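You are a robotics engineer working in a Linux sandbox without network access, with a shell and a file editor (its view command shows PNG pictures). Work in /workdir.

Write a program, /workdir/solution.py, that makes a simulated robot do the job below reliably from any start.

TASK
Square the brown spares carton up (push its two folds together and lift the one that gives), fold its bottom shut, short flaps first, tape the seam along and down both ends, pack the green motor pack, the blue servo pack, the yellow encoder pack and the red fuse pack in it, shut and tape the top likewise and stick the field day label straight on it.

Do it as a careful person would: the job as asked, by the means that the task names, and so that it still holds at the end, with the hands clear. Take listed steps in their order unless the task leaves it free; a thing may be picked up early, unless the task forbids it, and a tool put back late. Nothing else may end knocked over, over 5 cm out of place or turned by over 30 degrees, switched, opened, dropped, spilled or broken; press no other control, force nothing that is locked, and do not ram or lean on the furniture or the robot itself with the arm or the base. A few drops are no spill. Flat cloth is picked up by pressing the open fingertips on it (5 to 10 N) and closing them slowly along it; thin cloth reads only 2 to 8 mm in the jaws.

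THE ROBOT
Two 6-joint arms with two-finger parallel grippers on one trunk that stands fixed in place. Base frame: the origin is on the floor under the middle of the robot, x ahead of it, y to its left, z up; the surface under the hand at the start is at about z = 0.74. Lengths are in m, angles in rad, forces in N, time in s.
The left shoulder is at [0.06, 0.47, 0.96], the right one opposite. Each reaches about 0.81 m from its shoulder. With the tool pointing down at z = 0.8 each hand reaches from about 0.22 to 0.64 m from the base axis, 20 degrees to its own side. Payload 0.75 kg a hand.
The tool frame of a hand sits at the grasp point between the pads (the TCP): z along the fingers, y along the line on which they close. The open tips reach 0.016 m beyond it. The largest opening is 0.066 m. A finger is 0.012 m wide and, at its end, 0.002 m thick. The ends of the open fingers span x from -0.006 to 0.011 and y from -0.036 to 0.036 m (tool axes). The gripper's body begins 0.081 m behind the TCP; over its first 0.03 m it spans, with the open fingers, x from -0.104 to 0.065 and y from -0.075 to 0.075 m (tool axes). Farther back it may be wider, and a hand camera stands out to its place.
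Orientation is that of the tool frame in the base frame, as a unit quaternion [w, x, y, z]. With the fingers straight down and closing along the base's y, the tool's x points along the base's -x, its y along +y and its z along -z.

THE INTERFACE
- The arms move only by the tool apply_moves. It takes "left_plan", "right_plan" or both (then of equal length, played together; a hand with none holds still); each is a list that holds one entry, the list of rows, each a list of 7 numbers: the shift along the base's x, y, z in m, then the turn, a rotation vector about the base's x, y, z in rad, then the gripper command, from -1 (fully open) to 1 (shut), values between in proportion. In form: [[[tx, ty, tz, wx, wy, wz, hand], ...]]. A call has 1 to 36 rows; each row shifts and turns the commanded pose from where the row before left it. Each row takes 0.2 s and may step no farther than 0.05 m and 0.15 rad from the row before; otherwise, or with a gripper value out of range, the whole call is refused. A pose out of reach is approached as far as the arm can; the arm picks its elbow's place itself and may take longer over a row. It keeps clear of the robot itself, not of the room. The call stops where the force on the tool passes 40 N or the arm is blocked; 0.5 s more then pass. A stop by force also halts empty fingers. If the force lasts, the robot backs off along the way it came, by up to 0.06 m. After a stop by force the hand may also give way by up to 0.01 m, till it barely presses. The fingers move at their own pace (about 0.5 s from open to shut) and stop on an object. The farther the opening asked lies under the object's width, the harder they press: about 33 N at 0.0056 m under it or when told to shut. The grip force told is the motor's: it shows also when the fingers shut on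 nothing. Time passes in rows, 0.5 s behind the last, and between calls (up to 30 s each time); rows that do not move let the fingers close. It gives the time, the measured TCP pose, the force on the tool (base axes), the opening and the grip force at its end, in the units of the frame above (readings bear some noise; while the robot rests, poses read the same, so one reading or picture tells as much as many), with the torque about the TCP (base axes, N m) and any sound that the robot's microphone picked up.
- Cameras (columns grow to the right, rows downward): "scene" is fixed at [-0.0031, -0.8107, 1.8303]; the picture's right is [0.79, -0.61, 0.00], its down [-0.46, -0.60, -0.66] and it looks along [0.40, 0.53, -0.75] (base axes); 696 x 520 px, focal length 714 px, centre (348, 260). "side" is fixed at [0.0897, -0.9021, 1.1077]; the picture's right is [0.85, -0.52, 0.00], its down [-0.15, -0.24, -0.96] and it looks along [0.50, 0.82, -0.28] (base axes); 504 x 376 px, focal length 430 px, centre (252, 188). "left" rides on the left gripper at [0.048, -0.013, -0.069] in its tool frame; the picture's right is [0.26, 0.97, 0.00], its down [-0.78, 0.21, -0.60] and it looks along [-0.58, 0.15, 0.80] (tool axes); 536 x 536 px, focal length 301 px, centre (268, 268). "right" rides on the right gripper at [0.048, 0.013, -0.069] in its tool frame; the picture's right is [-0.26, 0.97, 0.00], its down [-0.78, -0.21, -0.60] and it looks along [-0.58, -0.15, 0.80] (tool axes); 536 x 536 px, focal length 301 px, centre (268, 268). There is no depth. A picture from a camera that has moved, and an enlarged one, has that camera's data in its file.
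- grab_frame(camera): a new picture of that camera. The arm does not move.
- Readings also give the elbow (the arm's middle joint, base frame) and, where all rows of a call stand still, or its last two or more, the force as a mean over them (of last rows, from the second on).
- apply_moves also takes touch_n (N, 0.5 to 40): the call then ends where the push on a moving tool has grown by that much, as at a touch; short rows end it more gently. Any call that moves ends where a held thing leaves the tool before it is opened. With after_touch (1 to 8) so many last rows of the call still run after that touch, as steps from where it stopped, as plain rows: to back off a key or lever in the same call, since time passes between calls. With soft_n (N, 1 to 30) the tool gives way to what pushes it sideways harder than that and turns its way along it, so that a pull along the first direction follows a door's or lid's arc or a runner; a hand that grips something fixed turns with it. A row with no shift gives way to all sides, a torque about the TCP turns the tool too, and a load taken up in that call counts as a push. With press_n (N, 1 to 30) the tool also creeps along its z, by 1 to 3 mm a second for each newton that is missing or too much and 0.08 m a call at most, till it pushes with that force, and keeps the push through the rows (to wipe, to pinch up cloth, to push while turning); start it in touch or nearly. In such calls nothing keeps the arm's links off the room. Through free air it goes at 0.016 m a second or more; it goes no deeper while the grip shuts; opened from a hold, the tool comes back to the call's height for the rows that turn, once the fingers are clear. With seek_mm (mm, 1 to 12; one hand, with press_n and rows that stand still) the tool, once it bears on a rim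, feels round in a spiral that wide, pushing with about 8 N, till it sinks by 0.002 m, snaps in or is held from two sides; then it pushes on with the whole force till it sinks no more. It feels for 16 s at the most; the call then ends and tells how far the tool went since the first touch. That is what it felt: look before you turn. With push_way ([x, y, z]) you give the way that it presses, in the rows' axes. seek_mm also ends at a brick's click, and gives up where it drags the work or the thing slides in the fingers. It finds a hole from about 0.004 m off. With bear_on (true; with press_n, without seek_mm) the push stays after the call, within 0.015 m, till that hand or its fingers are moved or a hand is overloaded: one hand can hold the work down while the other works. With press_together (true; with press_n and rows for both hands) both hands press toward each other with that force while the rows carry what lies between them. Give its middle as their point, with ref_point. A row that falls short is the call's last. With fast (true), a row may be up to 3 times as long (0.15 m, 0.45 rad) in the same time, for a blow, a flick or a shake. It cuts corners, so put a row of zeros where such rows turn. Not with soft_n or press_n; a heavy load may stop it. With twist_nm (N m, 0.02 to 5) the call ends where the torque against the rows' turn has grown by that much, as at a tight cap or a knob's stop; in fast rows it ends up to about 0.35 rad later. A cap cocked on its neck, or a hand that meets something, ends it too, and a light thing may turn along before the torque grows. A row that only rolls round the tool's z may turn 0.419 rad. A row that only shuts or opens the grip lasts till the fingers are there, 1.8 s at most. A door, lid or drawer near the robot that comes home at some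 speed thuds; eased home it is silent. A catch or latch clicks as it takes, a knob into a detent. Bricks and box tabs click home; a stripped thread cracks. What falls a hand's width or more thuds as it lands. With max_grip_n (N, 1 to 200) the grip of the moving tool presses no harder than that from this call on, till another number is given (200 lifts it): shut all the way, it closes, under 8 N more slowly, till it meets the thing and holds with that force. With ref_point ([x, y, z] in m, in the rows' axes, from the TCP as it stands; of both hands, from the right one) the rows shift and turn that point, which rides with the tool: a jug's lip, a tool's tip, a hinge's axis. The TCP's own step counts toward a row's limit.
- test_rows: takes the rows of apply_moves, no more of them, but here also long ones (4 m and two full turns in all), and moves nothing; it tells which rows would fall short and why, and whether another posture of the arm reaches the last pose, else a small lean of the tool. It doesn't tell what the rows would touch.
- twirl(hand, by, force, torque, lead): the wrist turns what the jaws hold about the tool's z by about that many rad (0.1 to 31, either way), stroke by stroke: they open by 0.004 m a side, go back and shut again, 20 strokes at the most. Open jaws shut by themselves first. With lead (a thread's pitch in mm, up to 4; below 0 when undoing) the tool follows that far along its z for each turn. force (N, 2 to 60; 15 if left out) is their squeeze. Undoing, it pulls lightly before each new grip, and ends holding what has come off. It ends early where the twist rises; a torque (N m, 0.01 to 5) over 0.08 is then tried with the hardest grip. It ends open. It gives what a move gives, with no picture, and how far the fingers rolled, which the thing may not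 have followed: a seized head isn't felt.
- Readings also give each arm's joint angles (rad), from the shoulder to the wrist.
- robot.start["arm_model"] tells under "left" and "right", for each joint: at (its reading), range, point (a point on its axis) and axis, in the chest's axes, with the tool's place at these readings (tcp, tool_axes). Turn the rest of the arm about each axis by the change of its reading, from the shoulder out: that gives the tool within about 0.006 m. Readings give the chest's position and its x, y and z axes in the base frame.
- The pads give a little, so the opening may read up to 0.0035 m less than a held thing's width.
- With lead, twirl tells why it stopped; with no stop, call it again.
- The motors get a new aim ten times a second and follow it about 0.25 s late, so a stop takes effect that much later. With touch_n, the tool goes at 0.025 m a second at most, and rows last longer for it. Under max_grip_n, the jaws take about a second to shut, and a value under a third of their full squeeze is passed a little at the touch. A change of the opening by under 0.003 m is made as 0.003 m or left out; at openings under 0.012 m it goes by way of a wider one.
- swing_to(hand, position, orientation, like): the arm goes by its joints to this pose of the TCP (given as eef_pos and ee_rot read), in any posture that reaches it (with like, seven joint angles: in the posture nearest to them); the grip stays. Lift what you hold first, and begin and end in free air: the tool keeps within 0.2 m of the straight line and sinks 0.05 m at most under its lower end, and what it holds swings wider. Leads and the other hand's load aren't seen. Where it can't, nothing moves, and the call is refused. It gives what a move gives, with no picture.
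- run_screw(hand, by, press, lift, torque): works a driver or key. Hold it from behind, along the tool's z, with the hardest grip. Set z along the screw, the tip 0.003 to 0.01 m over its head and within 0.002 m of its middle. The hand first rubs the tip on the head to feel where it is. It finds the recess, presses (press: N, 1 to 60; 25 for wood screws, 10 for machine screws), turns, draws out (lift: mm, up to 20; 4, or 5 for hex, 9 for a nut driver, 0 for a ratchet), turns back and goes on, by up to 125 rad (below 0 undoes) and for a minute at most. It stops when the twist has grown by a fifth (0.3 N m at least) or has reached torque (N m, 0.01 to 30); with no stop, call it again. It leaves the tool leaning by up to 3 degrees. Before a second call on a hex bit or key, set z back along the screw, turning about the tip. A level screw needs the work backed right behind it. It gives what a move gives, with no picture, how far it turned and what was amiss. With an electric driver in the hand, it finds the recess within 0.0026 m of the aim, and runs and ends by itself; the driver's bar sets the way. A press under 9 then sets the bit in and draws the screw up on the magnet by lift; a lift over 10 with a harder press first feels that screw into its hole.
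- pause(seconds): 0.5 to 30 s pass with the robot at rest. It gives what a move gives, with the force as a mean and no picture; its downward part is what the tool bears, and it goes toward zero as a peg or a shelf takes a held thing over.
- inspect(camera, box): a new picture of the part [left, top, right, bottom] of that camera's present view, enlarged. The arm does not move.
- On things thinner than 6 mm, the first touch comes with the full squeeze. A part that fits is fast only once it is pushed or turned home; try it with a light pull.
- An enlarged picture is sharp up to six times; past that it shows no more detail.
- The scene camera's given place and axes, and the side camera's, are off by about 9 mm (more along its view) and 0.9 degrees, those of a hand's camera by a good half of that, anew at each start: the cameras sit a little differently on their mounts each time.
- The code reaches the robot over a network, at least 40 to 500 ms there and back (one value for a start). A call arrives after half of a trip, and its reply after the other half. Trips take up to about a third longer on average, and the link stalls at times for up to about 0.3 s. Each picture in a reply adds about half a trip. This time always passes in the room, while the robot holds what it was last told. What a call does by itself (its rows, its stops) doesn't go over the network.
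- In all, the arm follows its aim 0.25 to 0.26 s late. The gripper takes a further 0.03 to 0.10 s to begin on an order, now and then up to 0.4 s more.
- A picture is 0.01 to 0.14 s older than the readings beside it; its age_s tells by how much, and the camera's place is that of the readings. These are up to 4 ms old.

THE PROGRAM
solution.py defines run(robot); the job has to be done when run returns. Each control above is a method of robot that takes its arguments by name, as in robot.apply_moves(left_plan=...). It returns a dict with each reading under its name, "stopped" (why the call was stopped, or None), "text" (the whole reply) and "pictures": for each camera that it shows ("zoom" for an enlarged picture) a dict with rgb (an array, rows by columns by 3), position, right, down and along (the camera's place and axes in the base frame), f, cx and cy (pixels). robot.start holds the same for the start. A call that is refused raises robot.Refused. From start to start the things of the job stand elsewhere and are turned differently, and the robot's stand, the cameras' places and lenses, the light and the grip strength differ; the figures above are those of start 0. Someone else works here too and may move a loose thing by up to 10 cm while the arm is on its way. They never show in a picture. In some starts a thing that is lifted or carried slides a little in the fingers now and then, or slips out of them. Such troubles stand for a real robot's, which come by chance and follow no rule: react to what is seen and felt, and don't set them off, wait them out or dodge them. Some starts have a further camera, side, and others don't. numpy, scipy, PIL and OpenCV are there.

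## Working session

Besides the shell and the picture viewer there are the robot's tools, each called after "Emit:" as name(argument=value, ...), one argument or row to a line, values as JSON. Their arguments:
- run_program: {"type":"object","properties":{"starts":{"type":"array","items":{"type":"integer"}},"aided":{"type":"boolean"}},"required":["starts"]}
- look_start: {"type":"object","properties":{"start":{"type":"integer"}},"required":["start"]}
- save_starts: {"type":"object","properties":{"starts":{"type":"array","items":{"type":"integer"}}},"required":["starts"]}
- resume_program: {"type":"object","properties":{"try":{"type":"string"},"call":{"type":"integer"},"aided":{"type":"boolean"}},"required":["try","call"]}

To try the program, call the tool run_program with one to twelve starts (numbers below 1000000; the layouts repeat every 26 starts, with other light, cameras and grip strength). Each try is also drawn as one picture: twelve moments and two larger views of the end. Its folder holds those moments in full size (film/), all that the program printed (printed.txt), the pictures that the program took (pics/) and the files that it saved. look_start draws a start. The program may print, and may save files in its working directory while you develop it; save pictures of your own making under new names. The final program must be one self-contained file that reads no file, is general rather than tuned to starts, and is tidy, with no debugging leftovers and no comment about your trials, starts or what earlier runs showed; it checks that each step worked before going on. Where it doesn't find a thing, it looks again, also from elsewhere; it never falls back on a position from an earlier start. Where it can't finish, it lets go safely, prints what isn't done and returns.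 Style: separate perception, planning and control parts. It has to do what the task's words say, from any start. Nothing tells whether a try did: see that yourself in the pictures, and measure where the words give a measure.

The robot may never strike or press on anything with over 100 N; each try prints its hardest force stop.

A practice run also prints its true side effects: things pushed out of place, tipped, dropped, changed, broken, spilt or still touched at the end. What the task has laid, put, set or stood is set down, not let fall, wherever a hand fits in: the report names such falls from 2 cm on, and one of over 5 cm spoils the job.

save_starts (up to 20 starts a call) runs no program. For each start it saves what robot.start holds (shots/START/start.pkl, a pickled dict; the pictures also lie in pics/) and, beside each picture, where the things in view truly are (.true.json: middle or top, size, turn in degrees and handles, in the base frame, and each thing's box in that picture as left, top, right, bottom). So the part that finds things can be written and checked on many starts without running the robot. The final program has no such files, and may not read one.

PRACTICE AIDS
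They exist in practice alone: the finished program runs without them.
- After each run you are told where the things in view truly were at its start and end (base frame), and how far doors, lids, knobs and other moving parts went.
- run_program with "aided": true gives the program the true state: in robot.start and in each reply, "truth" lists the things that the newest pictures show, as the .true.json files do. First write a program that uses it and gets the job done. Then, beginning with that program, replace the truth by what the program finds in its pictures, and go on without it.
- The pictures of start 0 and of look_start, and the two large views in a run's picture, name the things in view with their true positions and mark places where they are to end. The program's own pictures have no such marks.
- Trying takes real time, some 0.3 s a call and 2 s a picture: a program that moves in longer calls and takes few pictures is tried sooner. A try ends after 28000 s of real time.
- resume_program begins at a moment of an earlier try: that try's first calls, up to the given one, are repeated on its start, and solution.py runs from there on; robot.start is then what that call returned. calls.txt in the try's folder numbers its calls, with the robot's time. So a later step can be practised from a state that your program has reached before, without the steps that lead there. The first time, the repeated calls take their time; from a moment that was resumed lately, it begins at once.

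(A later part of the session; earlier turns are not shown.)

```bash
cd /workdir; ls; wc -l src/*.py; cat src/a_geom.py src/b_things.py
```

```text
__pycache__
ba1.py
ba2.py
ba3.py
ba4.py
cal
cds.py
dry.py
dry.sh
dry2.py
ed.py
exp
fit2.py
fit3.py
fit4.py
fitk.py
ft.py
ft2.py
ft3.py
ft4.py
k2.py
k3.py
k4.py
k5.py
kin.py
lay.py
lg.sh
lib.py
mk.sh
mo.py
mont.py
pics
runs
shots
sm.sh
solution.py
src
src_085
src_091
src_095
src_exp
src_old
st.py
start0
sub.py
summ.py
t1.py
t10.py
t11.py
t12.py
t13.py
t14.py
t15.py
t16.py
t17.py
t18.py
t19.py
t2.py
t20.py
t21.py
t22.py
t23.py
t24.py
t25.py
t26.py
t27.py
t28.py
t29.py
t3.py
t30.py
t31.py
t32.py
t33.py
t34.py
t4.py
t40.py
t41.py
t42.py
t43.py
t44.py
t45.py
t46.py
t47.py
t48.py
t49.py
t5.py
t50.py
t51.py
t52.py
t6.py
t7.py
t8.py
t9.py
t_ik.py
v
   258 src/a_geom.py
   186 src/b_things.py
   161 src/c_view.py
   393 src/d_see.py
   335 src/e_moves.py
   516 src/f_plan.py
   216 src/g_rig.py
   188 src/h_hands.py
   475 src/j_job.py
   166 src/y_dev.py
  2894 total
import collections
import copy
import functools
import heapq
import itertools
import math

import cv2
import numpy as np
from scipy.spatial import cKDTree
from scipy.spatial.transform import Rotation


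class Trouble(Exception):
    """A step could not be done or did not pass its check."""


# ======================================================================
# Geometry
# ======================================================================

X, Y, Z = np.eye(3)
SIDES = ("left", "right")
SIGN = {"left": 1, "right": -1}
OTHER = {"left": "right", "right": "left"}
rad = math.radians


def vec(*values):
    return np.array(values, float)


def norm(v):
    return math.hypot(*v)


def unit(v):
    return np.asarray(v, float) / norm(v)


def cross(a, b):
    return vec(a[1] * b[2] - a[2] * b[1], a[2] * b[0] - a[0] * b[2], a[0] * b[1] - a[1] * b[0])


def from_rotvec(w):
    return cv2.Rodrigues(np.array(w, float))[0]


def to_rotvec(R):
    return cv2.Rodrigues(R)[0].ravel()


def turn(axis, angle):
    return from_rotvec(unit(axis) * angle)


def wrap(angle, period=2 * math.pi):
    return (angle + period / 2) % period - period / 2


def heading(angle):
    return vec(math.cos(angle), math.sin(angle), 0.0)


def bearing(v):
    return math.atan2(v[1], v[0])


def axes_zy(z, y):
    """The rotation with this z axis whose y axis lies nearest to y."""
    z = unit(z)
    y = unit(np.asarray(y, float) - z * np.dot(y, z))
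    return np.array([cross(y, z), y, z]).T


def axes_zx(z, x):
    """The rotation with this z axis whose x axis lies nearest to x."""
    return axes_zy(z, cross(z, x))


class Pose:
    """A rigid frame: origin p and axes R. As a goal for a hand it may carry a force and a moment to exert."""

    def __init__(self, p=(0, 0, 0), R=None, load=None):
        self.p = np.array(p, float)
        self.R = np.eye(3) if R is None else np.array(R, float)
        self.load = np.zeros(6) if load is None else load

    def __mul__(self, other):
        return Pose(self.p + self.R @ other.p, self.R @ other.R)

    def __call__(self, points):
        return np.asarray(points, float) @ self.R.T + self.p

    def inv(self):
        return Pose(-self.R.T @ self.p, self.R.T)

    def shifted(self, d):
        return Pose(self.p + d, self.R, self.load)

    def pushing(self, force, point=None):
        arm = np.zeros(3) if point is None else point - self.p
        return Pose(self.p, self.R, self.load + vec(*force, *cross(arm, force)))

    def slack(self):
        return Pose(self.p, self.R)

    def turned(self, R, about=None):
        about = self.p if about is None else about
        return Pose(about + R @ (self.p - about), R @ self.R)

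    def toward(self, other, s):
        w = to_rotvec(other.R @ self.R.T)
        return Pose(self.p + s * (other.p - self.p), from_rotvec(s * w) @ self.R,
                    self.load + s * (other.load - self.load))

    def gap(self, other):
        return norm(other.p - self.p), norm(to_rotvec(other.R @ self.R.T))

    @property
    def yaw(self):
        return bearing(self.R[:, 0])


def flat_pose(x, y, z, yaw):
    return Pose((x, y, z), turn(Z, yaw))


def along(path, step=0.03, angle=0.25):
    """Near poses along the straight lines between a path's waypoints."""
    poses = [path[0]]
    for a, b in zip(path, path[1:]):
        count = 1 + int(max(np.divide(a.gap(b), (step, angle))))
        poses += [a.toward(b, k / count) for k in range(1, count)] + [b]
    return poses


# How the soft joints behave, from the shoulder to the wrist.
JOINT_STIFFNESS = vec(75, 190, 150, 44, 42, 10)  # N m/rad
JOINT_FRICTION = vec(2.5, 11, 8, 3.5, 4, 4) / 1000  # rad that a moving joint trails by
JOINT_SAG = vec(0, 2.7, 2.7, 10, 6, 2) / 1000  # rad for each N m of the arm's own weight
BENT = 0.22  # rad: a wrist that is straighter than this can't be steered by the tool's pose


class ArmModel:
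    """Kinematics of one arm, from the joint axes that the robot reports."""

    def __init__(self, model, chest):
        used = [i for i, a in enumerate(model["axis"]) if norm(a) > 0.5]
        self.used = used
        self.at = np.array(model["at"])[used]
        self.ranges = self.limits = np.array(model["range"])[used]
        self.points = np.array(model["point"])[used] + chest
        self.axes = np.array([unit(model["axis"][i]) for i in used])
        axes = np.array(model["tool_axes"]).T
        self.tool = Pose(np.array(model["tcp"]) + chest, axes_zy(axes[:, 2], axes[:, 1]))
        self.shoulder = self.points[1]
        self.upper = norm(self.points[2] - self.points[1])
        self.fore = norm(self.points[4] - self.points[2])
        self.hand = norm(self.tool.p - self.points[4])
        self.zero, points, axes = self.chain(np.zeros(6))
        self.senses = np.sign(axes[[0, 3, 5], 2]).tolist()
        rise = points[2] - self.shoulder
        self.crook = math.atan2(rise[0], rise[2])

    def chain(self, q):
        """The tool's pose, a point on each joint's axis, and the axes."""
        move, points, axes = Pose(), [], []
        for point, axis, change in zip(self.points, self.axes, q - self.at):
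            points.append(move(point))
            axes.append(move.R @ axis)
            R = from_rotvec(axis * change)
            move = move * Pose(point - R @ point, R)
        return move * self.tool, np.array(points), np.array(axes)

    def solve(self, pose):
        """Both wrist postures that reach the pose with the elbow up; limits are not applied."""
        d = pose.p - self.hand * pose.R[:, 2] - self.shoulder
        reach = norm(d)
        if not 0.1 < reach < self.upper + self.fore - 1e-4:
            return []
        lift = math.acos((self.upper ** 2 + reach ** 2 - self.fore ** 2) / (2 * self.upper * reach))
        drop = math.acos((self.fore ** 2 + reach ** 2 - self.upper ** 2) / (2 * self.fore * reach))
        slope, swing = math.asin(d[2] / reach), bearing(d)
        q2 = math.pi / 2 - self.crook - slope - lift
        q3 = math.pi / 2 - (slope - drop) - q2
        rest = (turn(Z, swing) @ turn(Y, q2 + q3)).T @ pose.R @ self.zero.R.T
        bend = math.acos(min(1.0, max(-1.0, rest[2, 2])))
        first, last = math.atan2(rest[1, 2], rest[0, 2]), math.atan2(rest[2, 1], -rest[2, 0])
        s1, s4, s6 = self.senses
        return [vec(s1 * swing, q2, q3, s4 * wrap(first + flip), sign * bend, s6 * wrap(last + flip))
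                for flip, sign in ((0.0, 1), (math.pi, -1))]

    def elbows(self, wrists):
        """Where the elbow is for each of these places of the wrist."""
        reach = np.linalg.norm(wrists - self.shoulder, axis=1, keepdims=True)
        way = (wrists - self.shoulder) / reach
        up = (Z - way * way[:, 2:]) / np.sqrt(1 - way[:, 2:] ** 2)
        ahead = (self.upper ** 2 + reach ** 2 - self.fore ** 2) / (2 * reach)
        return self.shoulder + ahead * way + np.sqrt(np.maximum(self.upper ** 2 - ahead ** 2, 0)) * up

    def room(self, q):
        """How far (rad) the nearest joint is from its limit."""
        return float(min((q - self.limits[:, 0]).min(), (self.limits[:, 1] - q).min()))

    def follow(self, poses, q):
        """Joint angles along a run of near poses, starting from q; None where one is out of reach."""
        track = []
        for pose in poses:
            options = [q + wrap(s - q) for s in self.solve(pose)]
            if not options:
                return None
            q = min(options, key=lambda s: np.abs(s - q).max())
            track.append(q)
        return np.array(track)

    @staticmethod
    def stops(a, b):
        """The joint angles on the way between two postures. A wrist that has to bend the other way does so by itself."""
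        if a[4] * b[4] > 0:
            return np.array([a, b])
        stops = np.array([a, *[np.add(a, np.subtract(b, a) * a[4] / (a[4] - b[4]))] * 2, b])
        stops[1:3, 4] = np.copysign(BENT, (a[4], b[4]))
        return stops

    def turning(self, a, b):
        """The angle through which the tool turns on the way between two postures."""
        poses = [self.chain(q)[0] for q in np.linspace(a, b, 13)]
        return sum(c.gap(d)[1] for c, d in itertools.pairwise(poses))

    def postures(self, path):
        """The wrist postures for a path, each as its margin (1 is ample, under 0 fails) and its first joint angles."""
        slack = self.upper + self.fore - max(norm(p.p - self.hand * p.R[:, 2] - self.shoulder) for p in path)
        if slack < 0.005:
            return [(-1.0 + slack, None)]
        poses = along(path, 0.05)
        return [(min((self.room(track) - 0.05) / 0.2, (np.abs(track[:, 4]).min() - 0.1) / 0.2, (slack - 0.005) / 0.025), first)
                for first in self.solve(poses[0]) if (track := self.follow(poses, first)) is not None] or [(-1.0, None)]

    def rate(self, path, now=None):
        """The best of them. The wrist stays bent the way it is now if that will do."""
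        return max(self.postures(path), key=lambda posture: (
            now is not None and posture[0] > 0.3 and now[4] * posture[1][4] > 0, posture[0]))

    def softness(self, q, way):
        """How far the hand yields to a newton along a direction."""
        tool, points, axes = self.chain(q)
        return float(((np.cross(axes, tool.p - points) @ way) ** 2 / JOINT_STIFFNESS).sum())

    def give(self, q, load):
        """How far beyond q the joints have to aim to bear the arm's weight and exert the load."""
        tool, points, axes = self.chain(q)
        weight = np.zeros(6)
        for mass, centre, n in ((0.8, points[1:3].mean(0), 2), (0.75, points[[2, 4]].mean(0), 3),
                                (0.75, points[4] + 0.09 * tool.R[:, 2], 6)):
            weight[:n] += (np.cross(centre - points[:n], -9.81 * mass * Z) * axes[:n]).sum(1)
        torque = ((np.cross(tool.p - points, load[:3]) + load[3:]) * axes).sum(1)
        return torque / JOINT_STIFFNESS - JOINT_SAG * weight


# ======================================================================
# The things of the job
# ======================================================================

TABLE = 0.74


class Block:
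    """A box with its middle at a pose."""

    SIGNS = np.array(list(itertools.product((-0.5, 0.5), repeat=3)))

    def __init__(self, pose, size):
        self.pose, self.size = pose, np.array(size, float)

    @classmethod
    def spanning(cls, frame, *ranges):
        return cls(frame * Pose(np.mean(ranges, 1)), np.ptp(ranges, 1))

    def corners(self):
        return self.pose(self.SIGNS * self.size)

    def blocks(self):
        return [self]

    def pieces(self):
        return [self.corners()]

    def surface(self):
        """Points all over its faces."""
        steps = np.stack(np.meshgrid(*(np.linspace(-0.5, 0.5, 2 + int(s / 0.035)) for s in self.size)), -1)
        return self.pose(steps[np.abs(steps).max(-1) == 0.5] * self.size)

    def spun(self, quarters):
        """The same box, with its frame turned about z."""
        return Block(self.pose * flat_pose(0, 0, 0, quarters * math.pi / 2), self.size[[quarters % 2, 1 - quarters % 2, 2]])

    def distance(self, points):
        """How far points are outside the box; negative inside."""
        beyond = np.abs(self.pose.inv()(points)) - self.size / 2
        return np.linalg.norm(np.maximum(beyond, 0), axis=-1) + np.minimum(beyond.max(-1), 0)


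def standing_on(level, size, x, y, yaw):
    return Block(flat_pose(x, y, level + size[2] / 2, yaw), size)


def drum(frame, x, y, radius, low, high):
    """Points round an upright cylinder."""
    return frame([vec(x, y, z) + radius * heading(k * math.pi / 12) for k in range(24) for z in (low, high)])


PACKS = {"green": (0.096, 0.042, 0.040), "blue": (0.062, 0.046, 0.034),
         "yellow": (0.054, 0.048, 0.038), "red": (0.066, 0.038, 0.024)}

# The carton: its walls between the creases, and its flaps. The short flaps hinge a little nearer the middle.
LONG, SHORT, TALL, FLAP, BOARD = 0.22, 0.15, 0.102, 0.075, 0.0035
INSET, FLOOR = 0.004, 2 * BOARD
STAY = 0.6  # the part of a bend that stays in a crease
FLAT = 0.03  # the angle of the short walls as it comes
END, SIDE = LONG / 2 + BOARD, SHORT / 2 + BOARD  # from the standing carton's middle to its outer faces


class Sleeve:
    """The lying carton, with its short walls raised by an angle.

    Its frame is on the table under the long wall that lies on it: x runs to the fold that lifts, y to the top end.
    """

    def __init__(self, frame, angle=FLAT):
        self.frame, self.angle = frame, angle
        self.rise = SHORT * vec(math.cos(angle), 0, math.sin(angle))
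        self.middle = frame * Pose(X * self.rise[0] / 2)

    @classmethod
    def flat(cls, x, y, yaw):
        return cls(flat_pose(x, y, TABLE, yaw) * Pose(-X * SHORT / 2))

    def pieces(self):
        """The corners of its walls and of its flaps."""
        half = LONG / 2 + BOARD * math.sin(self.angle)
        return [self.frame([vec(x, y, z) + k * self.rise for x in (-length, length) for y in (-width, width)
                            for z in (0, 2 * BOARD + 0.001) for k in (0, 1)])
                for length, width in ((half, TALL / 2), (half - 0.003, TALL / 2 + FLAP - 0.001))]

    def blocks(self):
        across = (-TALL / 2 - FLAP, TALL / 2 + FLAP)
        return ([Block.spanning(self.frame * Pose(k * self.rise), (-END, END), across, (0, 2 * BOARD)) for k in (0, 1)]
                + [Block.spanning(self.frame * Pose((x, 0, BOARD), turn(Y, -self.angle)), (0, SHORT), across, (-BOARD, BOARD))
                   for x in (-LONG / 2, LONG / 2)])


SHORT_FLAPS, LONG_FLAPS = slice(0, 2), slice(2, 4)


class Carton:
    """The standing carton. Its frame is on the table under its middle: x across the seam, y along it.

    The upper flaps' angles (0 upright, a quarter turn shut) are those at +y, -y, +x and -x.
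    """

    def __init__(self, frame, inverted, flaps):
        self.frame, self.inverted, self.flaps = frame, inverted, np.array(flaps, float)
        self.hinge = TALL + (FLAP if inverted else BOARD / 2)
        self.top = self.hinge + BOARD / 2

    def moved(self, frame):
        return Carton(frame, self.inverted, self.flaps)

    def folded(self, *degrees):
        return Carton(self.frame, self.inverted, np.radians(degrees))

    def holds(self, block):
        return bool(self.blocks()[0].distance(block.pose.p) < 0)

    def blocks(self):
        """Its body, and its upper flaps."""
        parts = [Block.spanning(self.frame, (-SIDE, SIDE), (-END, END), (0, self.hinge))]
        for k, angle in enumerate(self.flaps):
            reach, width, height = (END, SHORT, self.hinge - INSET) if k < 2 else (SIDE, LONG, self.hinge)
            hinge = (self.frame * flat_pose(0, 0, height, rad((90, -90, 0, 180)[k]))
                     * Pose((reach - BOARD / 2, 0, 0), turn(Y, -angle)))
            parts.append(Block.spanning(hinge, (-BOARD / 2, BOARD / 2), (-width / 2, width / 2), (0, FLAP)))
        return parts

    def pieces(self):
        return [block.corners() for block in self.blocks()]


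# The tape gun in its own frame, as it lies: x from the handle to the roller, z up along the roll's axis.
GUN_LEVEL = 0.029
GUN_WEIGHT, GUN_BALANCE = 4.5, vec(0.025, 0.005, 0)
GUN_HUB = vec(0.0345, 0.008, 0)
GUN_ROLLER, ROLLER_RADIUS = vec(0.1415, -0.0505, 0), 0.012

# How it can rest on the table: as it should, upside down, on its roll, and on its roller.
GUN_RESTS = [Pose(Z * height, turn(Y, -rad(pitch)) @ turn(X, rad(roll))) * Pose(-GUN_HUB)
             for height, pitch, roll in ((GUN_LEVEL, 0, 0), (GUN_LEVEL, 0, 180), (0.054, 21, -90), (0.057, 7, 90))]


class Gun:
    def __init__(self, frame):
        self.frame = frame
        self.handle = Block.spanning(frame, (-0.153, -0.027), (-0.0265, -0.008), (-0.017, 0.017))
        self.up = round(frame.R[2, 2])  # 1 as it should lie, 0 on edge, -1 upside down

    def roll(self):
        """The roll of tape; upside down, the part that the side plate leaves in view."""
        points = drum(Pose(), *GUN_HUB[:2], 0.054, -0.024, 0.024)
        return self.frame(points[(points[:, 1] > 0.02) | (self.up >= 0)])

    def blocks(self):
        return [self.handle, Block.spanning(self.frame, (-0.03, 0.088), (-0.046, 0.062), (-0.029, 0.029)),
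                Block.spanning(self.frame, (0.08, 0.154), (-0.063, -0.02), (-0.029, 0.029))]

    def pieces(self):
        """Its red parts."""
        return [drum(self.frame, *GUN_HUB[:2], 0.0365, 0.026, 0.027), self.handle.corners()]


# The label in its own frame: x runs from its free end to the end that sticks on the feeder.
LABEL = (0.093, 0.062, 0.0)
FEEDER_HEIGHT = 0.075


class Feeder:
    def __init__(self, frame):
        self.frame = frame  # that of the label which it offers

    def blocks(self):
        return [Block.spanning(self.frame, (-0.022, 0.096), (-0.045, 0.045), (-FEEDER_HEIGHT, 0)),
                Block.spanning(self.frame, (-LABEL[0] / 2, 0), (-LABEL[1] / 2, LABEL[1] / 2), (-0.035, 0))]

    def pieces(self):
        return [Block(self.frame, LABEL).corners()]


# Each thing has blocks, which cover it, and convex pieces, which show in its colour.
COLOURS = {**{name: name for name in PACKS}, "carton": "brown", "gun": "red", "feeder": "white"}
TITLES = {**{name: name + " pack" for name in PACKS}, "carton": "carton", "gun": "tape gun", "feeder": "label"}


def middle(thing):
    return np.concatenate(thing.pieces()).mean(0)
```

```bash
cd /workdir; cat src/c_view.py src/d_see.py
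```

```text
# ======================================================================
# Perception: pictures and their cameras
# ======================================================================

# A finger as its own camera sees it, in the tool frame with the jaws shut.
FINGER_OUTLINE = np.array([(x, y, z) for z, xs, ys in ((0.018, (-0.006, 0.012), (-0.002, 0.005)),
                                                       (-0.05, (-0.03, 0.026), (-0.002, 0.034)))
                           for x in xs for y in ys])
TIP_CORNERS = np.array([(0.0085, 0.033, 0.016), (0.0085, -0.033, 0.016)])  # of the open fingers


class View:
    """A picture with its camera: pose has x to the picture's right, y down and z along the view."""

    def __init__(self, picture, camera, arm=None):
        self.rgb = np.ascontiguousarray(picture["rgb"], np.uint8)
        self.camera = camera
        self.f = float(picture["f"])
        self.centre = vec(picture["cx"], picture["cy"]) - 0.5
        self.pose = self.given = Pose(picture["position"], axes_zx(picture["along"], picture["right"]))
        self.clear = np.ones(self.rgb.shape[:2], np.uint8)
        if arm is not None:
            self.read, self.mount = arm.read, arm.reported.inv() * self.given
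            for sign in (1, -1):
                finger = arm.reported((FINGER_OUTLINE + Y * arm.gap / 2) * vec(1, sign, 1))
                cv2.fillConvexPoly(self.clear, cv2.convexHull(self.project(finger).astype(np.int32)), 0)
            dark = cv2.blur(self.rgb.max(2), (3, 3)) < 70
            self.clear[dark & (cv2.erode(self.clear, np.ones((61, 61))) == 0)] = 0

    def cover(self, balls):
        """Leave out what lies behind these balls (x, y, z, radius)."""
        depths = self.pose.inv()(balls[:, :3])[:, 2]
        for pixel, radius, depth in zip(self.project(balls[:, :3]), balls[:, 3], depths):
            if depth > 0.1:
                cv2.circle(self.clear, tuple(map(int, pixel)), int(self.f * (radius + 0.01) / depth), 0, -1)

    def project(self, points):
        local = self.pose.inv()(points)
        return self.centre + self.f * local[..., :2] / np.maximum(local[..., 2:], 1e-3)

    def rays(self, pixels):
        """Directions through pixels, in the camera's axes."""
        flat = (np.asarray(pixels, float) - self.centre) / self.f
        return np.concatenate([flat, np.ones(flat.shape[:-1] + (1,))], -1)

    def on_level(self, pixels, z):
        rays = self.rays(pixels) @ self.pose.R.T
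        return self.pose.p + rays * (z - self.pose.p[2]) / rays[..., 2:]

    def sample(self, points, image=None):
        """The picture's values where it shows these points (an array of rows by columns by 3)."""
        pixels = self.project(points).astype(np.float32)
        return cv2.remap(self.rgb if image is None else image, pixels, None, cv2.INTER_LINEAR)


def grid(frame, half_x, half_y, step):
    """Points on a frame's xy plane, laid out as a picture: x to the right, y upward."""
    x, y = np.meshgrid(np.arange(-half_x, half_x + step / 2, step), np.arange(half_y, -half_y - step / 2, -step))
    return frame(np.dstack([x, y, np.zeros_like(x)]))


def matched_rays(views):
    """Features that two pictures share, as the pictures' numbers and the rays in each camera's axes."""
    sift, contrast = cv2.SIFT_create(1500, contrastThreshold=0.012), cv2.createCLAHE(2.0, (6, 6))
    features = []
    for view in views:
        grey = contrast.apply(cv2.cvtColor(view.rgb, cv2.COLOR_RGB2GRAY))
        points, marks = sift.detectAndCompute(grey, cv2.erode(view.clear, np.ones((13, 13))))
        if len(points) > 20:
            rays = view.rays(np.array([p.pt for p in points]) - 0.25)
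            features.append((views.index(view), rays, np.sqrt(marks / marks.sum(1, keepdims=True))))
    found = []
    for (i, rays_i, marks_i), (j, rays_j, marks_j) in itertools.combinations(features, 2):
        a, b = views[i].pose, views[j].pose
        if norm(b.p - a.p) < 0.04:
            continue
        distance = 2 - 2 * marks_i @ marks_j.T
        best, two = distance.argmin(1), np.partition(distance, 1, 1)
        sure = (two[:, 0] < 0.6 * two[:, 1]) & (distance.argmin(0)[best] == np.arange(len(best)))
        u, v = rays_i[sure], rays_j[best[sure]]
        u, v = (w[np.abs(skew(u @ a.R.T, v @ b.R.T, b.p - a.p)) < 0.2] for w in (u, v))
        if len(u) >= 12:
            _, fits = cv2.findEssentialMat(u[:, :2], v[:, :2], np.eye(3), cv2.RANSAC, 0.999, 0.004)
            if fits is not None and fits.sum() >= 10:
                keep = np.flatnonzero(fits)
                keep = keep[::1 + len(keep) // 80]
                found.append((np.full(len(keep), i), np.full(len(keep), j), u[keep], v[keep]))
    if len(found) < len(views):
        raise Trouble("the pictures have too little in common to calibrate the arms")
    return [np.concatenate(part) for part in zip(*found)]


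def skew(u, v, base):
    """The angle by which rays from two cameras, a base apart, miss each other."""
    u, v = (w / np.linalg.norm(w, axis=1, keepdims=True) for w in (u, v))
    across_u, across_v = np.cross(base, u), np.cross(base, v)
    return (across_u * v).sum(1) / np.sqrt((across_u ** 2 + across_v ** 2).sum(1))


def tip_rays(views):
    """Rays to the corners of the open fingers, which stay dark through all pictures of their camera."""
    first = views[0]
    bright = np.sort([view.rgb.mean(2, dtype=np.float32) for view in views], 0)[-3:].mean(0)
    limit = 0.6 * np.median(bright[first.clear == 0]) + 0.4 * np.median(bright[first.clear == 1])
    tool = first.pose * first.mount.inv()
    rays = []
    for corner in TIP_CORNERS:
        points = grid(Pose(corner), 0.022, 0.022, 0.0001)
        dark = points[first.sample(tool(points), bright) < limit]
        rays.append(first.mount.inv()(dark[np.argmax(dark[:, 0] - np.abs(dark[:, 1]))]))
    return np.array(rays)


class Calibration:
    """The joints' offsets and the cameras' misplacements, found from features that pictures share."""

    SPREAD = np.array([np.radians([1.5, 0.7, 0.7, 3, 1.5, 3])] * 2
                      + [[0.004, 0.004, 0.008, 0.009, 0.009, 0.009]] * 2 + [[0.01, 0.01, 0.015, 0.017, 0.017, 0.017]])
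    CAMERAS = SIDES + ("scene",)

    def __init__(self, models):
        self.models = models
        self.errors = np.zeros_like(self.SPREAD)

    def offsets(self, side):
        return self.errors[SIDES.index(side)].copy()

    def place(self, view):
        pose = view.given
        if view.camera in SIDES:
            pose = self.models[view.camera].chain(view.read + self.offsets(view.camera))[0] * view.mount
        error = self.errors[2 + self.CAMERAS.index(view.camera)]
        view.pose = pose * Pose(error[:3], from_rotvec(error[3:]))
        return view

    def fit(self, views):
        """Returns the median miss of the features' rays, in rad."""
        i, j, u, v = matched_rays(views)
        own = [[view for view in views if view.camera == side] for side in SIDES]
        tips = [(mine[0].mount, tip_rays(mine)) for mine in own]

        def misses(x):
            self.errors = x.reshape(self.SPREAD.shape) * self.SPREAD
            p = np.array([self.place(view).pose.p for view in views])
            R = np.array([view.pose.R for view in views])
            parts = [skew(np.einsum("nij,nj->ni", R[i], u), np.einsum("nij,nj->ni", R[j], v), p[j] - p[i])]
            for (mount, rays), error in zip(tips, self.errors[2:]):
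                seen = (mount * Pose(error[:3], from_rotvec(error[3:]))).inv()(TIP_CORNERS)
                parts.append((seen / seen[:, 2:] - rays / rays[:, 2:])[:, :2].ravel())
            return np.concatenate(parts)

        x = np.zeros(self.SPREAD.size)
        for scale in (0.08, 0.04, 0.02, 0.01, 0.005, 0.003, 0.002, 0.002, 0.0015, 0.0015):
            miss = misses(x)
            slope = np.column_stack([(misses(x + 1e-4 * e) - miss) / 1e-4 for e in np.eye(len(x))])
            trust = np.r_[0.1 / (scale ** 2 + miss[:len(i)] ** 2), 1 / (0.002 ** 2 + (miss[len(i):] / 5) ** 2)]
            weighted = slope.T * trust
            x = x - np.linalg.solve(weighted @ slope + np.eye(len(x)), weighted @ miss + x)
        return float(np.median(np.abs(misses(x))))


# ======================================================================
# Perception: colours and shapes
# ======================================================================

MAT_COLOUR = vec(112, 140, 139)

# Hue (degrees), its tolerance and the least saturation, in the plane of log(red/green) and log(blue/green).
HUES = {"green": (214, 16, 0.33), "blue": (132, 26, 0.27), "yellow": (275, 12, 0.45), "red": (353, 24, 0.38),
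        "brown": (299, 30, 0.17), "orange": (295, 16, 0.62), "mat": (183, 24, 0.09)}


def ramp(values, width):
    return np.clip(0.5 + values / width, 0, 1)


def white_balance(views):
    """The gains that give the mat its usual colour in these pictures of one camera."""
    pixels = np.concatenate([view.rgb[::4, ::4][view.clear[::4, ::4] > 0] for view in views]) + 2.0
    red, blue = np.log(pixels[:, [0, 2]] / pixels[:, [1]]).T
    mat = (np.abs(red + 0.23) < 0.14) & (np.abs(blue) < 0.15) & (pixels[:, 1] > 70)
    return MAT_COLOUR / np.median(pixels[mat], 0) if mat.sum() > 200 else np.ones(3)


class Sight:
    """A placed picture, read as how far each pixel is of each colour. Only the maps that were used last are kept."""

    def __init__(self, view, gains):
        self.view, self.gains = view, gains.astype(np.float32)

    @functools.lru_cache(10)
    def tones(self):
        """Each pixel's hue, saturation and light."""
        rgb = (cv2.GaussianBlur(self.view.rgb.astype(np.float32), (0, 0), 0.7) + 2) * self.gains
        red, blue = np.log(rgb[..., 0] / rgb[..., 1]), np.log(rgb[..., 2] / rgb[..., 1])
        return np.degrees(np.arctan2(blue, red)), np.hypot(red, blue), rgb.max(2) / float(MAT_COLOUR.max())

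    @property
    def saturation(self):
        return self.tones()[1]

    @property
    def light(self):
        return self.tones()[2]

    @functools.lru_cache(20)
    def colour(self, name):
        hues, saturation, light = self.tones()
        if name == "white":
            share = ramp(0.16 - saturation, 0.06) * ramp(light - 1.25, 0.2)
        elif name == "bench":
            share = ramp(0.07 - saturation, 0.03) * ramp(0.3 - np.abs(light - 1.0), 0.1)
        else:
            hue, tolerance, least = HUES[name]
            share = (ramp(tolerance - np.abs(wrap(hues - hue, 360)), 8) * ramp(saturation - least, least / 2)
                     * ramp(light - 0.2, 0.1))
            if name == "mat":
                share *= ramp(0.42 - saturation, 0.06) * ramp(light - 0.4, 0.1)
        return (share * self.view.clear).astype(np.float32)

    @functools.lru_cache(32)
    def evidence(self, name):
        """From 1 where a thing of this colour shows, to -1 where the table does. Print on it counts half."""
        own, mat = self.colour(name), self.colour("mat")
        if name == "white":
            own = cv2.morphologyEx(own, cv2.MORPH_CLOSE, np.ones((9, 9)))
        elif name in PACKS:
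            own = np.maximum(own, 0.5 * enclosed(own > 0.5) * (1 - mat))
        against = np.maximum(np.maximum(mat, 0.5 * self.colour("bench")), 0.25)
        signed = (own - against * np.clip(1 - 2 * own, 0, 1) ** 0.5) * self.view.clear
        return cv2.GaussianBlur(signed.astype(np.float32), (0, 0), 1.3)


def enclosed(mask):
    """The convex hulls of a mask's patches."""
    hulls = np.zeros(mask.shape, np.uint8)
    joined = cv2.morphologyEx(mask.astype(np.uint8), cv2.MORPH_CLOSE, np.ones((5, 5)))
    for outline in cv2.findContours(joined, cv2.RETR_EXTERNAL, cv2.CHAIN_APPROX_SIMPLE)[0]:
        cv2.fillConvexPoly(hulls, cv2.convexHull(outline), 1)
    return hulls


def silhouette(view, pieces):
    """What convex pieces cover in a picture: the slices of their window and a mask of it."""
    local = [view.pose.inv()(points) for points in pieces]
    outlines = [view.centre + view.f * p[:, :2] / np.maximum(p[:, 2:], 0.004) for p in local if p[:, 2].max() > 0.01]
    every = np.concatenate(outlines or [np.zeros((1, 2))])
    low, high = (np.clip(corner, 0, view.clear.shape[::-1]).astype(int) for corner in (every.min(0), every.max(0) + 2))
    mask = np.zeros((high - low)[::-1], np.uint8)
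    if mask.size:
        for outline in outlines:
            cv2.fillConvexPoly(mask, cv2.convexHull(((outline - low) * 16).astype(np.int32)), 1, shift=4)
    return (slice(low[1], high[1]), slice(low[0], high[0])), mask


def covered(sights, pieces, image):
    """The sum over all pictures of image(sight) within the pieces' silhouette."""
    total = 0.0
    for sight in sights:
        window, mask = silhouette(sight.view, pieces)
        if mask.size:
            total += float(np.einsum("ij,ij->", image(sight)[window], mask))
    return total


def share(sights, pieces, image):
    """The mean of image(sight) over the pieces' silhouettes."""
    return covered(sights, pieces, image) / max(covered(sights, pieces, lambda s: s.view.clear.astype(np.float32)), 50)


def best_sights(sights, pieces, count):
    """The pictures that show most of the pieces."""
    areas = [covered([sight], pieces, lambda s: s.view.clear.astype(np.float32)) for sight in sights]
    return [sights[k] for k in np.argsort(areas)[::-1][:count] if areas[k] > 100]


def climb(score, start, steps, halvings=5):
    """Pattern search for the values with the best score."""
    best, steps = np.array(start, float), np.array(steps, float)
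    top = score(best)
    for _ in range(halvings + 1):
        for _ in range(12):
            before = best
            for step in np.diag(steps):
                for trial in (best + step, best - step):
                    if (value := score(trial)) > top:
                        best, top = trial, value
                        break
            if best is before:
                break
            if (value := score(2 * best - before)) > top:
                best, top = 2 * best - before, value
        steps = steps / 2
    return best


def fit_shape(sights, colour, shape, start, steps, count=6):
    """The values for which shape(values), a list of convex pieces, covers the colour best; and how well (0 to 1)."""
    sights = best_sights(sights, shape(start), count)
    values = climb(lambda v: covered(sights, shape(v), lambda s: s.evidence(colour)), start, steps)
    return values, share(sights, shape(values), lambda s: s.evidence(colour))


# The part of the table that the arms can reach, as a frame and its half sizes.
WORK_AREA = flat_pose(0.48, -0.1, TABLE, 0), 0.28, 0.75


def seen_from_above(sights, points, image):
    """The mean of image(sight) at points over the pictures that show them, and the number of those."""
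    total, count = np.zeros(points.shape[:2]), np.zeros(points.shape[:2])
    for sight in sights:
        view = sight.view
        way = view.pose.p - points
        shown = view.sample(points, view.clear) * (way[..., 2] > 0.3 * np.linalg.norm(way, axis=2))
        shown = shown * (way @ view.pose.R[:, 2] < 0)
        total += shown * view.sample(points, image(sight))
        count += shown
    return total / np.maximum(count, 1), count


def likely_places(sights, colour, size, height, count=3, step=0.004):
    """Where a rectangle of this colour may lie at a height over the table: the best (x, y, yaw)."""
    area, half_x, half_y = WORK_AREA
    points = grid(area.shifted(Z * height), half_x, half_y, step)
    mean, shown = seen_from_above(sights, points, lambda s: s.evidence(colour))
    mean = (mean * shown / (shown + 0.5)).astype(np.float32)
    near = np.minimum(*(np.hypot(points[..., 0] - 0.06, points[..., 1] - y) for y in (0.47, -0.47))) < 0.76
    half = step * round((norm(size[:2]) / 2 + 0.015) / step)
    cells = grid(Pose(), half, half, step)
    yaws, scores = np.radians(np.arange(-90, 90, 7.5)), []
    for yaw in yaws:
        distance = Block(flat_pose(0, 0, 0, yaw), (size[0], size[1], 1)).distance(cells)
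        inside, ring = distance < 0, (distance > 0.005) & (distance < 0.015)
        scores.append(cv2.filter2D(mean, -1, inside / inside.sum())
                      - 0.7 * cv2.filter2D(np.maximum(mean, 0), -1, ring / ring.sum()))
    score, turned, places = np.max(scores, 0) * near * (points[..., 0] < 0.7), np.argmax(scores, 0), []
    while len(places) < count and score.max() > 0.1:
        cell = np.unravel_index(score.argmax(), score.shape)
        places.append((*points[cell][:2], yaws[turned[cell]]))
        score[np.linalg.norm(points - points[cell], axis=2) < 0.7 * size[0]] = 0
    return places


# ======================================================================
# Perception: the things. Each finder returns None where the pictures don't show its thing.
# ======================================================================


def find_pack(sights, name, levels=(TABLE,)):
    """The pack as a block that lies at one of these levels, on whichever face; the block's x is its longer side."""
    a, b, c = PACKS[name]
    found = []
    for level in levels:
        for place in likely_places(sights, name, (a, b), level - TABLE + c / 2, 5):
            near = best_sights(sights, [standing_on(level, (a, b, c), *place).corners()], 5)
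            fits = []
            for (size, favour), spun in itertools.product((((a, b, c), 1.0), ((a, c, b), 0.92), ((b, c, a), 0.9)), range(4)):
                values, _ = fit_shape(near, name, lambda v: [standing_on(level, size, *v).corners()],
                                      place + Z * spun * math.pi / 4, (0.006, 0.006, 0.15))
                block = standing_on(level, size, *values)
                fits.append((favour * covered(near, [block.corners()], lambda s: s.evidence(name)), block))
            amount, block = max(fits, key=lambda fit: fit[0])
            quality = share(near, [block.corners()], lambda s: s.evidence(name))
            printed = share(near, [block.corners()], lambda s: s.view.clear * ramp(0.3 - s.saturation, 0.1)
                            * ramp(s.light - 0.6, 0.2) * (1 - s.colour("mat")))
            if quality > 0.3 and printed > 0.1:
                found.append((amount if len(levels) > 1 else quality, block))
    return max(found, key=lambda fit: fit[0])[1] if found else None


def find_flat_carton(sights):
    """The flat carton. The slits between its upper flaps tell which way round it lies."""
    def fitted(start):
        return fit_shape(sights, "brown", lambda v: Sleeve.flat(*v).pieces(), start, (0.008, 0.008, 0.06), 8)

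    for place in likely_places(sights, "brown", (LONG + SHORT, TALL + 2 * FLAP), 0.005, 2, 0.008):
        values, quality = fitted(place)
        if quality > 0.7:
            values = min((values, values + Z * math.pi), key=lambda v: slit_light(sights, Sleeve.flat(*v).frame))
            return Sleeve.flat(*fitted(values)[0])
    return None


def slit_light(sights, frame):
    darkest = []
    for y in (-0.09, 0.09):
        points = grid(frame * Pose((SHORT - LONG / 2, y, 0.01)), 0.012, 0.02, 0.001)
        mean, shown = seen_from_above(sights, points, lambda s: s.light)
        if shown.min() > 0:
            darkest.append(mean.mean(0).min() / np.median(mean))
    return min(darkest, default=1.0)


def find_sleeve(sights, guess):
    """The lying carton near a guess."""
    def sleeve(v):
        angle = float(np.clip(v[3], FLAT, rad(135)))
        return Sleeve(flat_pose(*v[:2], TABLE, v[2]) * Pose(-X * SHORT / 2 * math.cos(angle)), angle)

    starts = [Sleeve(guess.frame, angle) for angle in (FLAT, rad(35), rad(88))]
    fits = [fit_shape(sights, "brown", lambda v: sleeve(v).pieces(), (*start.middle.p[:2], start.frame.yaw, start.angle),
                      (0.012, 0.012, 0.08, 0.15)) for start in starts]
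    values, quality = max(fits, key=lambda fit: covered(sights, sleeve(fit[0]).pieces(), lambda s: s.evidence("brown")))
    return sleeve(values) if quality > 0.6 else None


def find_carton(sights, guess):
    """The standing carton near a guess. Flaps that its outline doesn't show keep about their guessed angles."""
    def carton(v):
        return Carton(flat_pose(*v[:2], TABLE, v[2]), guess.inverted, np.minimum(v[3:], math.pi / 2))

    def fitted(start):
        return fit_shape(sights, "brown", lambda v: carton(v).pieces(), start, (0.012, 0.012, 0.08) + (0.15,) * 4)

    def score(v):
        return covered(sights, carton(v).pieces(), lambda s: s.evidence("brown"))

    sights = best_sights(sights, guess.pieces(), 6)
    values, quality = fitted((*guess.frame.p[:2], guess.frame.yaw, *guess.flaps))
    for flap in np.eye(7)[3:]:
        trial = max((values + flap * (rad(angle) - values) for angle in range(-90, 91, 20)), key=score)
        if score(trial) > 1.01 * score(values):
            values, quality = fitted(trial)
    return carton(values) if quality > 0.6 else None


def find_gun(sights):
    """The tape gun on the table, whichever way up, from its red handle and the roll of tape beside it."""
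    @functools.cache
    def reel(sight):
        """The bright side plate, which mirrors the table, may hide a part of the roll."""
        return np.maximum(np.maximum(sight.evidence("orange"), sight.evidence("red")), -0.25)

    def score(gun):
        return 2 * covered(near, [gun.handle.corners()], lambda s: s.evidence("red")) + covered(near, [gun.roll()], reel)

    def fitted(rest, x, y, yaw):
        """The gun that fits best near one whose handle is at this place, if a roll shows there."""
        def gun(v):
            return Gun(flat_pose(*v[:2], TABLE, v[2]) * rest)

        values = vec(x, y, yaw) - gun((0, 0, yaw)).handle.pose.p * (1, 1, 0)
        if share(near, [gun(values).roll()], lambda s: s.colour("orange")) < 0.15:
            return None
        values = climb(lambda v: score(gun(v)), values, (0.008, 0.008, 0.08), 3)
        if gun(values).up > 0:
            values = fit_shape(near, "red", lambda v: gun(v).pieces(), values, (0.004, 0.004, 0.05))[0]
        return gun(values)

    found = []
    for x, y, yaw in likely_places(sights, "red", (0.12, 0.026), 0.036, 5):
        near = best_sights(sights, [drum(Pose((x, y, TABLE)), 0, 0, 0.12, 0.02, 0.04)], 6)
        guns = [gun for rest in GUN_RESTS for k in (0, math.pi) if (gun := fitted(rest, x, y, yaw + k))]
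        for gun in sorted(guns, key=score)[-1:]:
            if share(near, [gun.handle.corners()], lambda s: s.evidence("red")) > 0.5 and share(near, [gun.roll()], reel) > 0.25:
                found.append((score(gun), gun))
    return max(found, key=lambda fit: fit[0])[1] if found else None


def find_held_gun(sights, guess):
    """The tape gun in the hand near a guess. It can tip and slide only along the faces that the jaws hold."""
    def gun(v):
        return Gun(guess.frame * Pose((v[0], 0, v[1]), turn(Y, v[2])))

    def score(v):
        return (covered(sights, gun(v).pieces(), lambda s: s.evidence("red"))
                + covered(sights, [gun(v).roll()], lambda s: s.evidence("orange")))

    found = gun(max((climb(score, (0, 0, tip), (0.004, 0.004, 0.03)) for tip in (-0.12, 0, 0.12)), key=score))
    return found if share(sights, found.pieces(), lambda s: s.colour("red")) > 0.25 else None


def find_feeder(sights):
    """The feeder with its label; its dark top shows beyond the label's stuck end."""
    level = TABLE + FEEDER_HEIGHT
    found = []
    for place in likely_places(sights, "white", LABEL, FEEDER_HEIGHT, 5):
        (x, y, yaw), quality = fit_shape(sights, "white", lambda v: [standing_on(level, LABEL, *v).corners()], place,
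                                         (0.004, 0.004, 0.08))
        for frame in (flat_pose(x, y, level, yaw + k) for k in (0, math.pi)):
            beyond = grid(frame * Pose((0.068, 0, 0)), 0.012, 0.025, 0.004)
            dark = seen_from_above(sights, beyond, lambda s: ramp(0.7 - s.light, 0.2))[0].mean()
            if quality > 0.45 and dark > 0.6:
                found.append((quality + dark, Feeder(frame)))
    return max(found, key=lambda fit: fit[0])[1] if found else None


def find_label(sights, place):
    """The frame of the label on the carton, near its place."""
    def frame(v):
        return place * flat_pose(*v[:2], 0, v[2])

    values, quality = fit_shape(sights, "white", lambda v: [Block(frame(v), LABEL).corners()], (0, 0, 0), (0.012, 0.012, 0.1))
    return frame(values) if quality > 0.4 else None


def tape_shown(sight, carton, side):
    """Whether tape, which is of a fuller colour than the card beside it, covers one half of the seam and its end."""
    stations = [(y, 0) for y in (0.01, 0.04, 0.07, 0.1)] + [(END, -0.015), (END, -0.03)]
    points = carton.frame([[(x, SIGN[side] * y, carton.top + z) for x in (-0.056, -0.048, -0.006, 0.006, 0.048, 0.056)]
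                           for y, z in stations])
    fullness = sight.view.sample(points, cv2.blur(sight.saturation, (5, 5)))
    fullness[sight.view.sample(points, sight.view.clear) == 0] = np.nan
    return bool((np.fmin(*fullness[:, 2:4].T) - np.fmin.reduce(fullness[:, [0, 1, 4, 5]], 1) > 0.15).all())


def shown_in_place(sights, colour, thing):
    """Whether the pictures show a thing where it is taken to be, and no better anywhere near by."""
    pivot = Pose(middle(thing))
    pieces = [pivot.inv()(piece) for piece in thing.pieces()]

    def shape(v):
        return [(pivot * flat_pose(*v[:2], 0, v[2]))(piece) for piece in pieces]

    near = best_sights(sights, thing.pieces(), 3)
    best = fit_shape(near, colour, shape, (0, 0, 0), (0.02, 0.02, 0.1))[1]
    return share(near, thing.pieces(), lambda s: s.evidence(colour)) > max(0.3, best - 0.12)


def table_edge(sights):
    """The x of the table's front edge."""
    points = grid(flat_pose(0.32, -0.1, TABLE, 0), 0.14, 0.35, 0.002)
    mat = seen_from_above(sights, points, lambda s: s.colour("mat"))[0] > 0.3
    return float(np.percentile(points[0, mat.argmax(1), 0][mat.any(1)], 30))


def clutter(sights, edge, known, step=0.01):
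    """Points that fill whatever stands on the table besides the known blocks: the room that no picture sees through."""
    area, half_x, half_y = WORK_AREA
    ground = grid(area, half_x, half_y, step / 2)
    bare = seen_from_above(sights, ground, lambda s: np.maximum(s.colour("mat"), s.colour("bench")))[0]
    taken = (bare < 0.3) & (ground[..., 0] > edge + 0.012)
    for block in known:
        level = np.dstack([ground[..., :2], np.full(taken.shape, block.pose.p[2])])
        taken &= block.distance(level) > 0.012 + 0.3 * block.size[2]
    taken = cv2.morphologyEx(taken.astype(np.uint8), cv2.MORPH_OPEN, np.ones((2, 2)))

    @functools.cache
    def clear_through(sight):
        """How sure it is that the table shows, in per cent."""
        pixels = np.dstack(np.meshgrid(*map(np.arange, sight.light.shape[::-1])))
        cells = (sight.view.on_level(pixels, TABLE) - ground[0, 0])[..., :2] * (1, -1) / (step / 2)
        behind = cv2.remap(bare, cells.astype(np.float32), None, cv2.INTER_NEAREST) > 0.5
        return (100 * (sight.colour("mat") > 0.85) + 30 * sight.colour("bench") * behind).astype(np.uint8)

    columns, points = ground[::2, ::2][taken[::2, ::2] > 0][None], []
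    for height in np.arange(0, 0.28, step):
        if columns.size:
            points.append(columns[0] + Z * height)
            through, count = seen_from_above(sights, columns + Z * (height + step), clear_through)
            columns = columns[:, (count * through)[0] < 80]
    return np.concatenate(points or [np.zeros((1, 3))])
```

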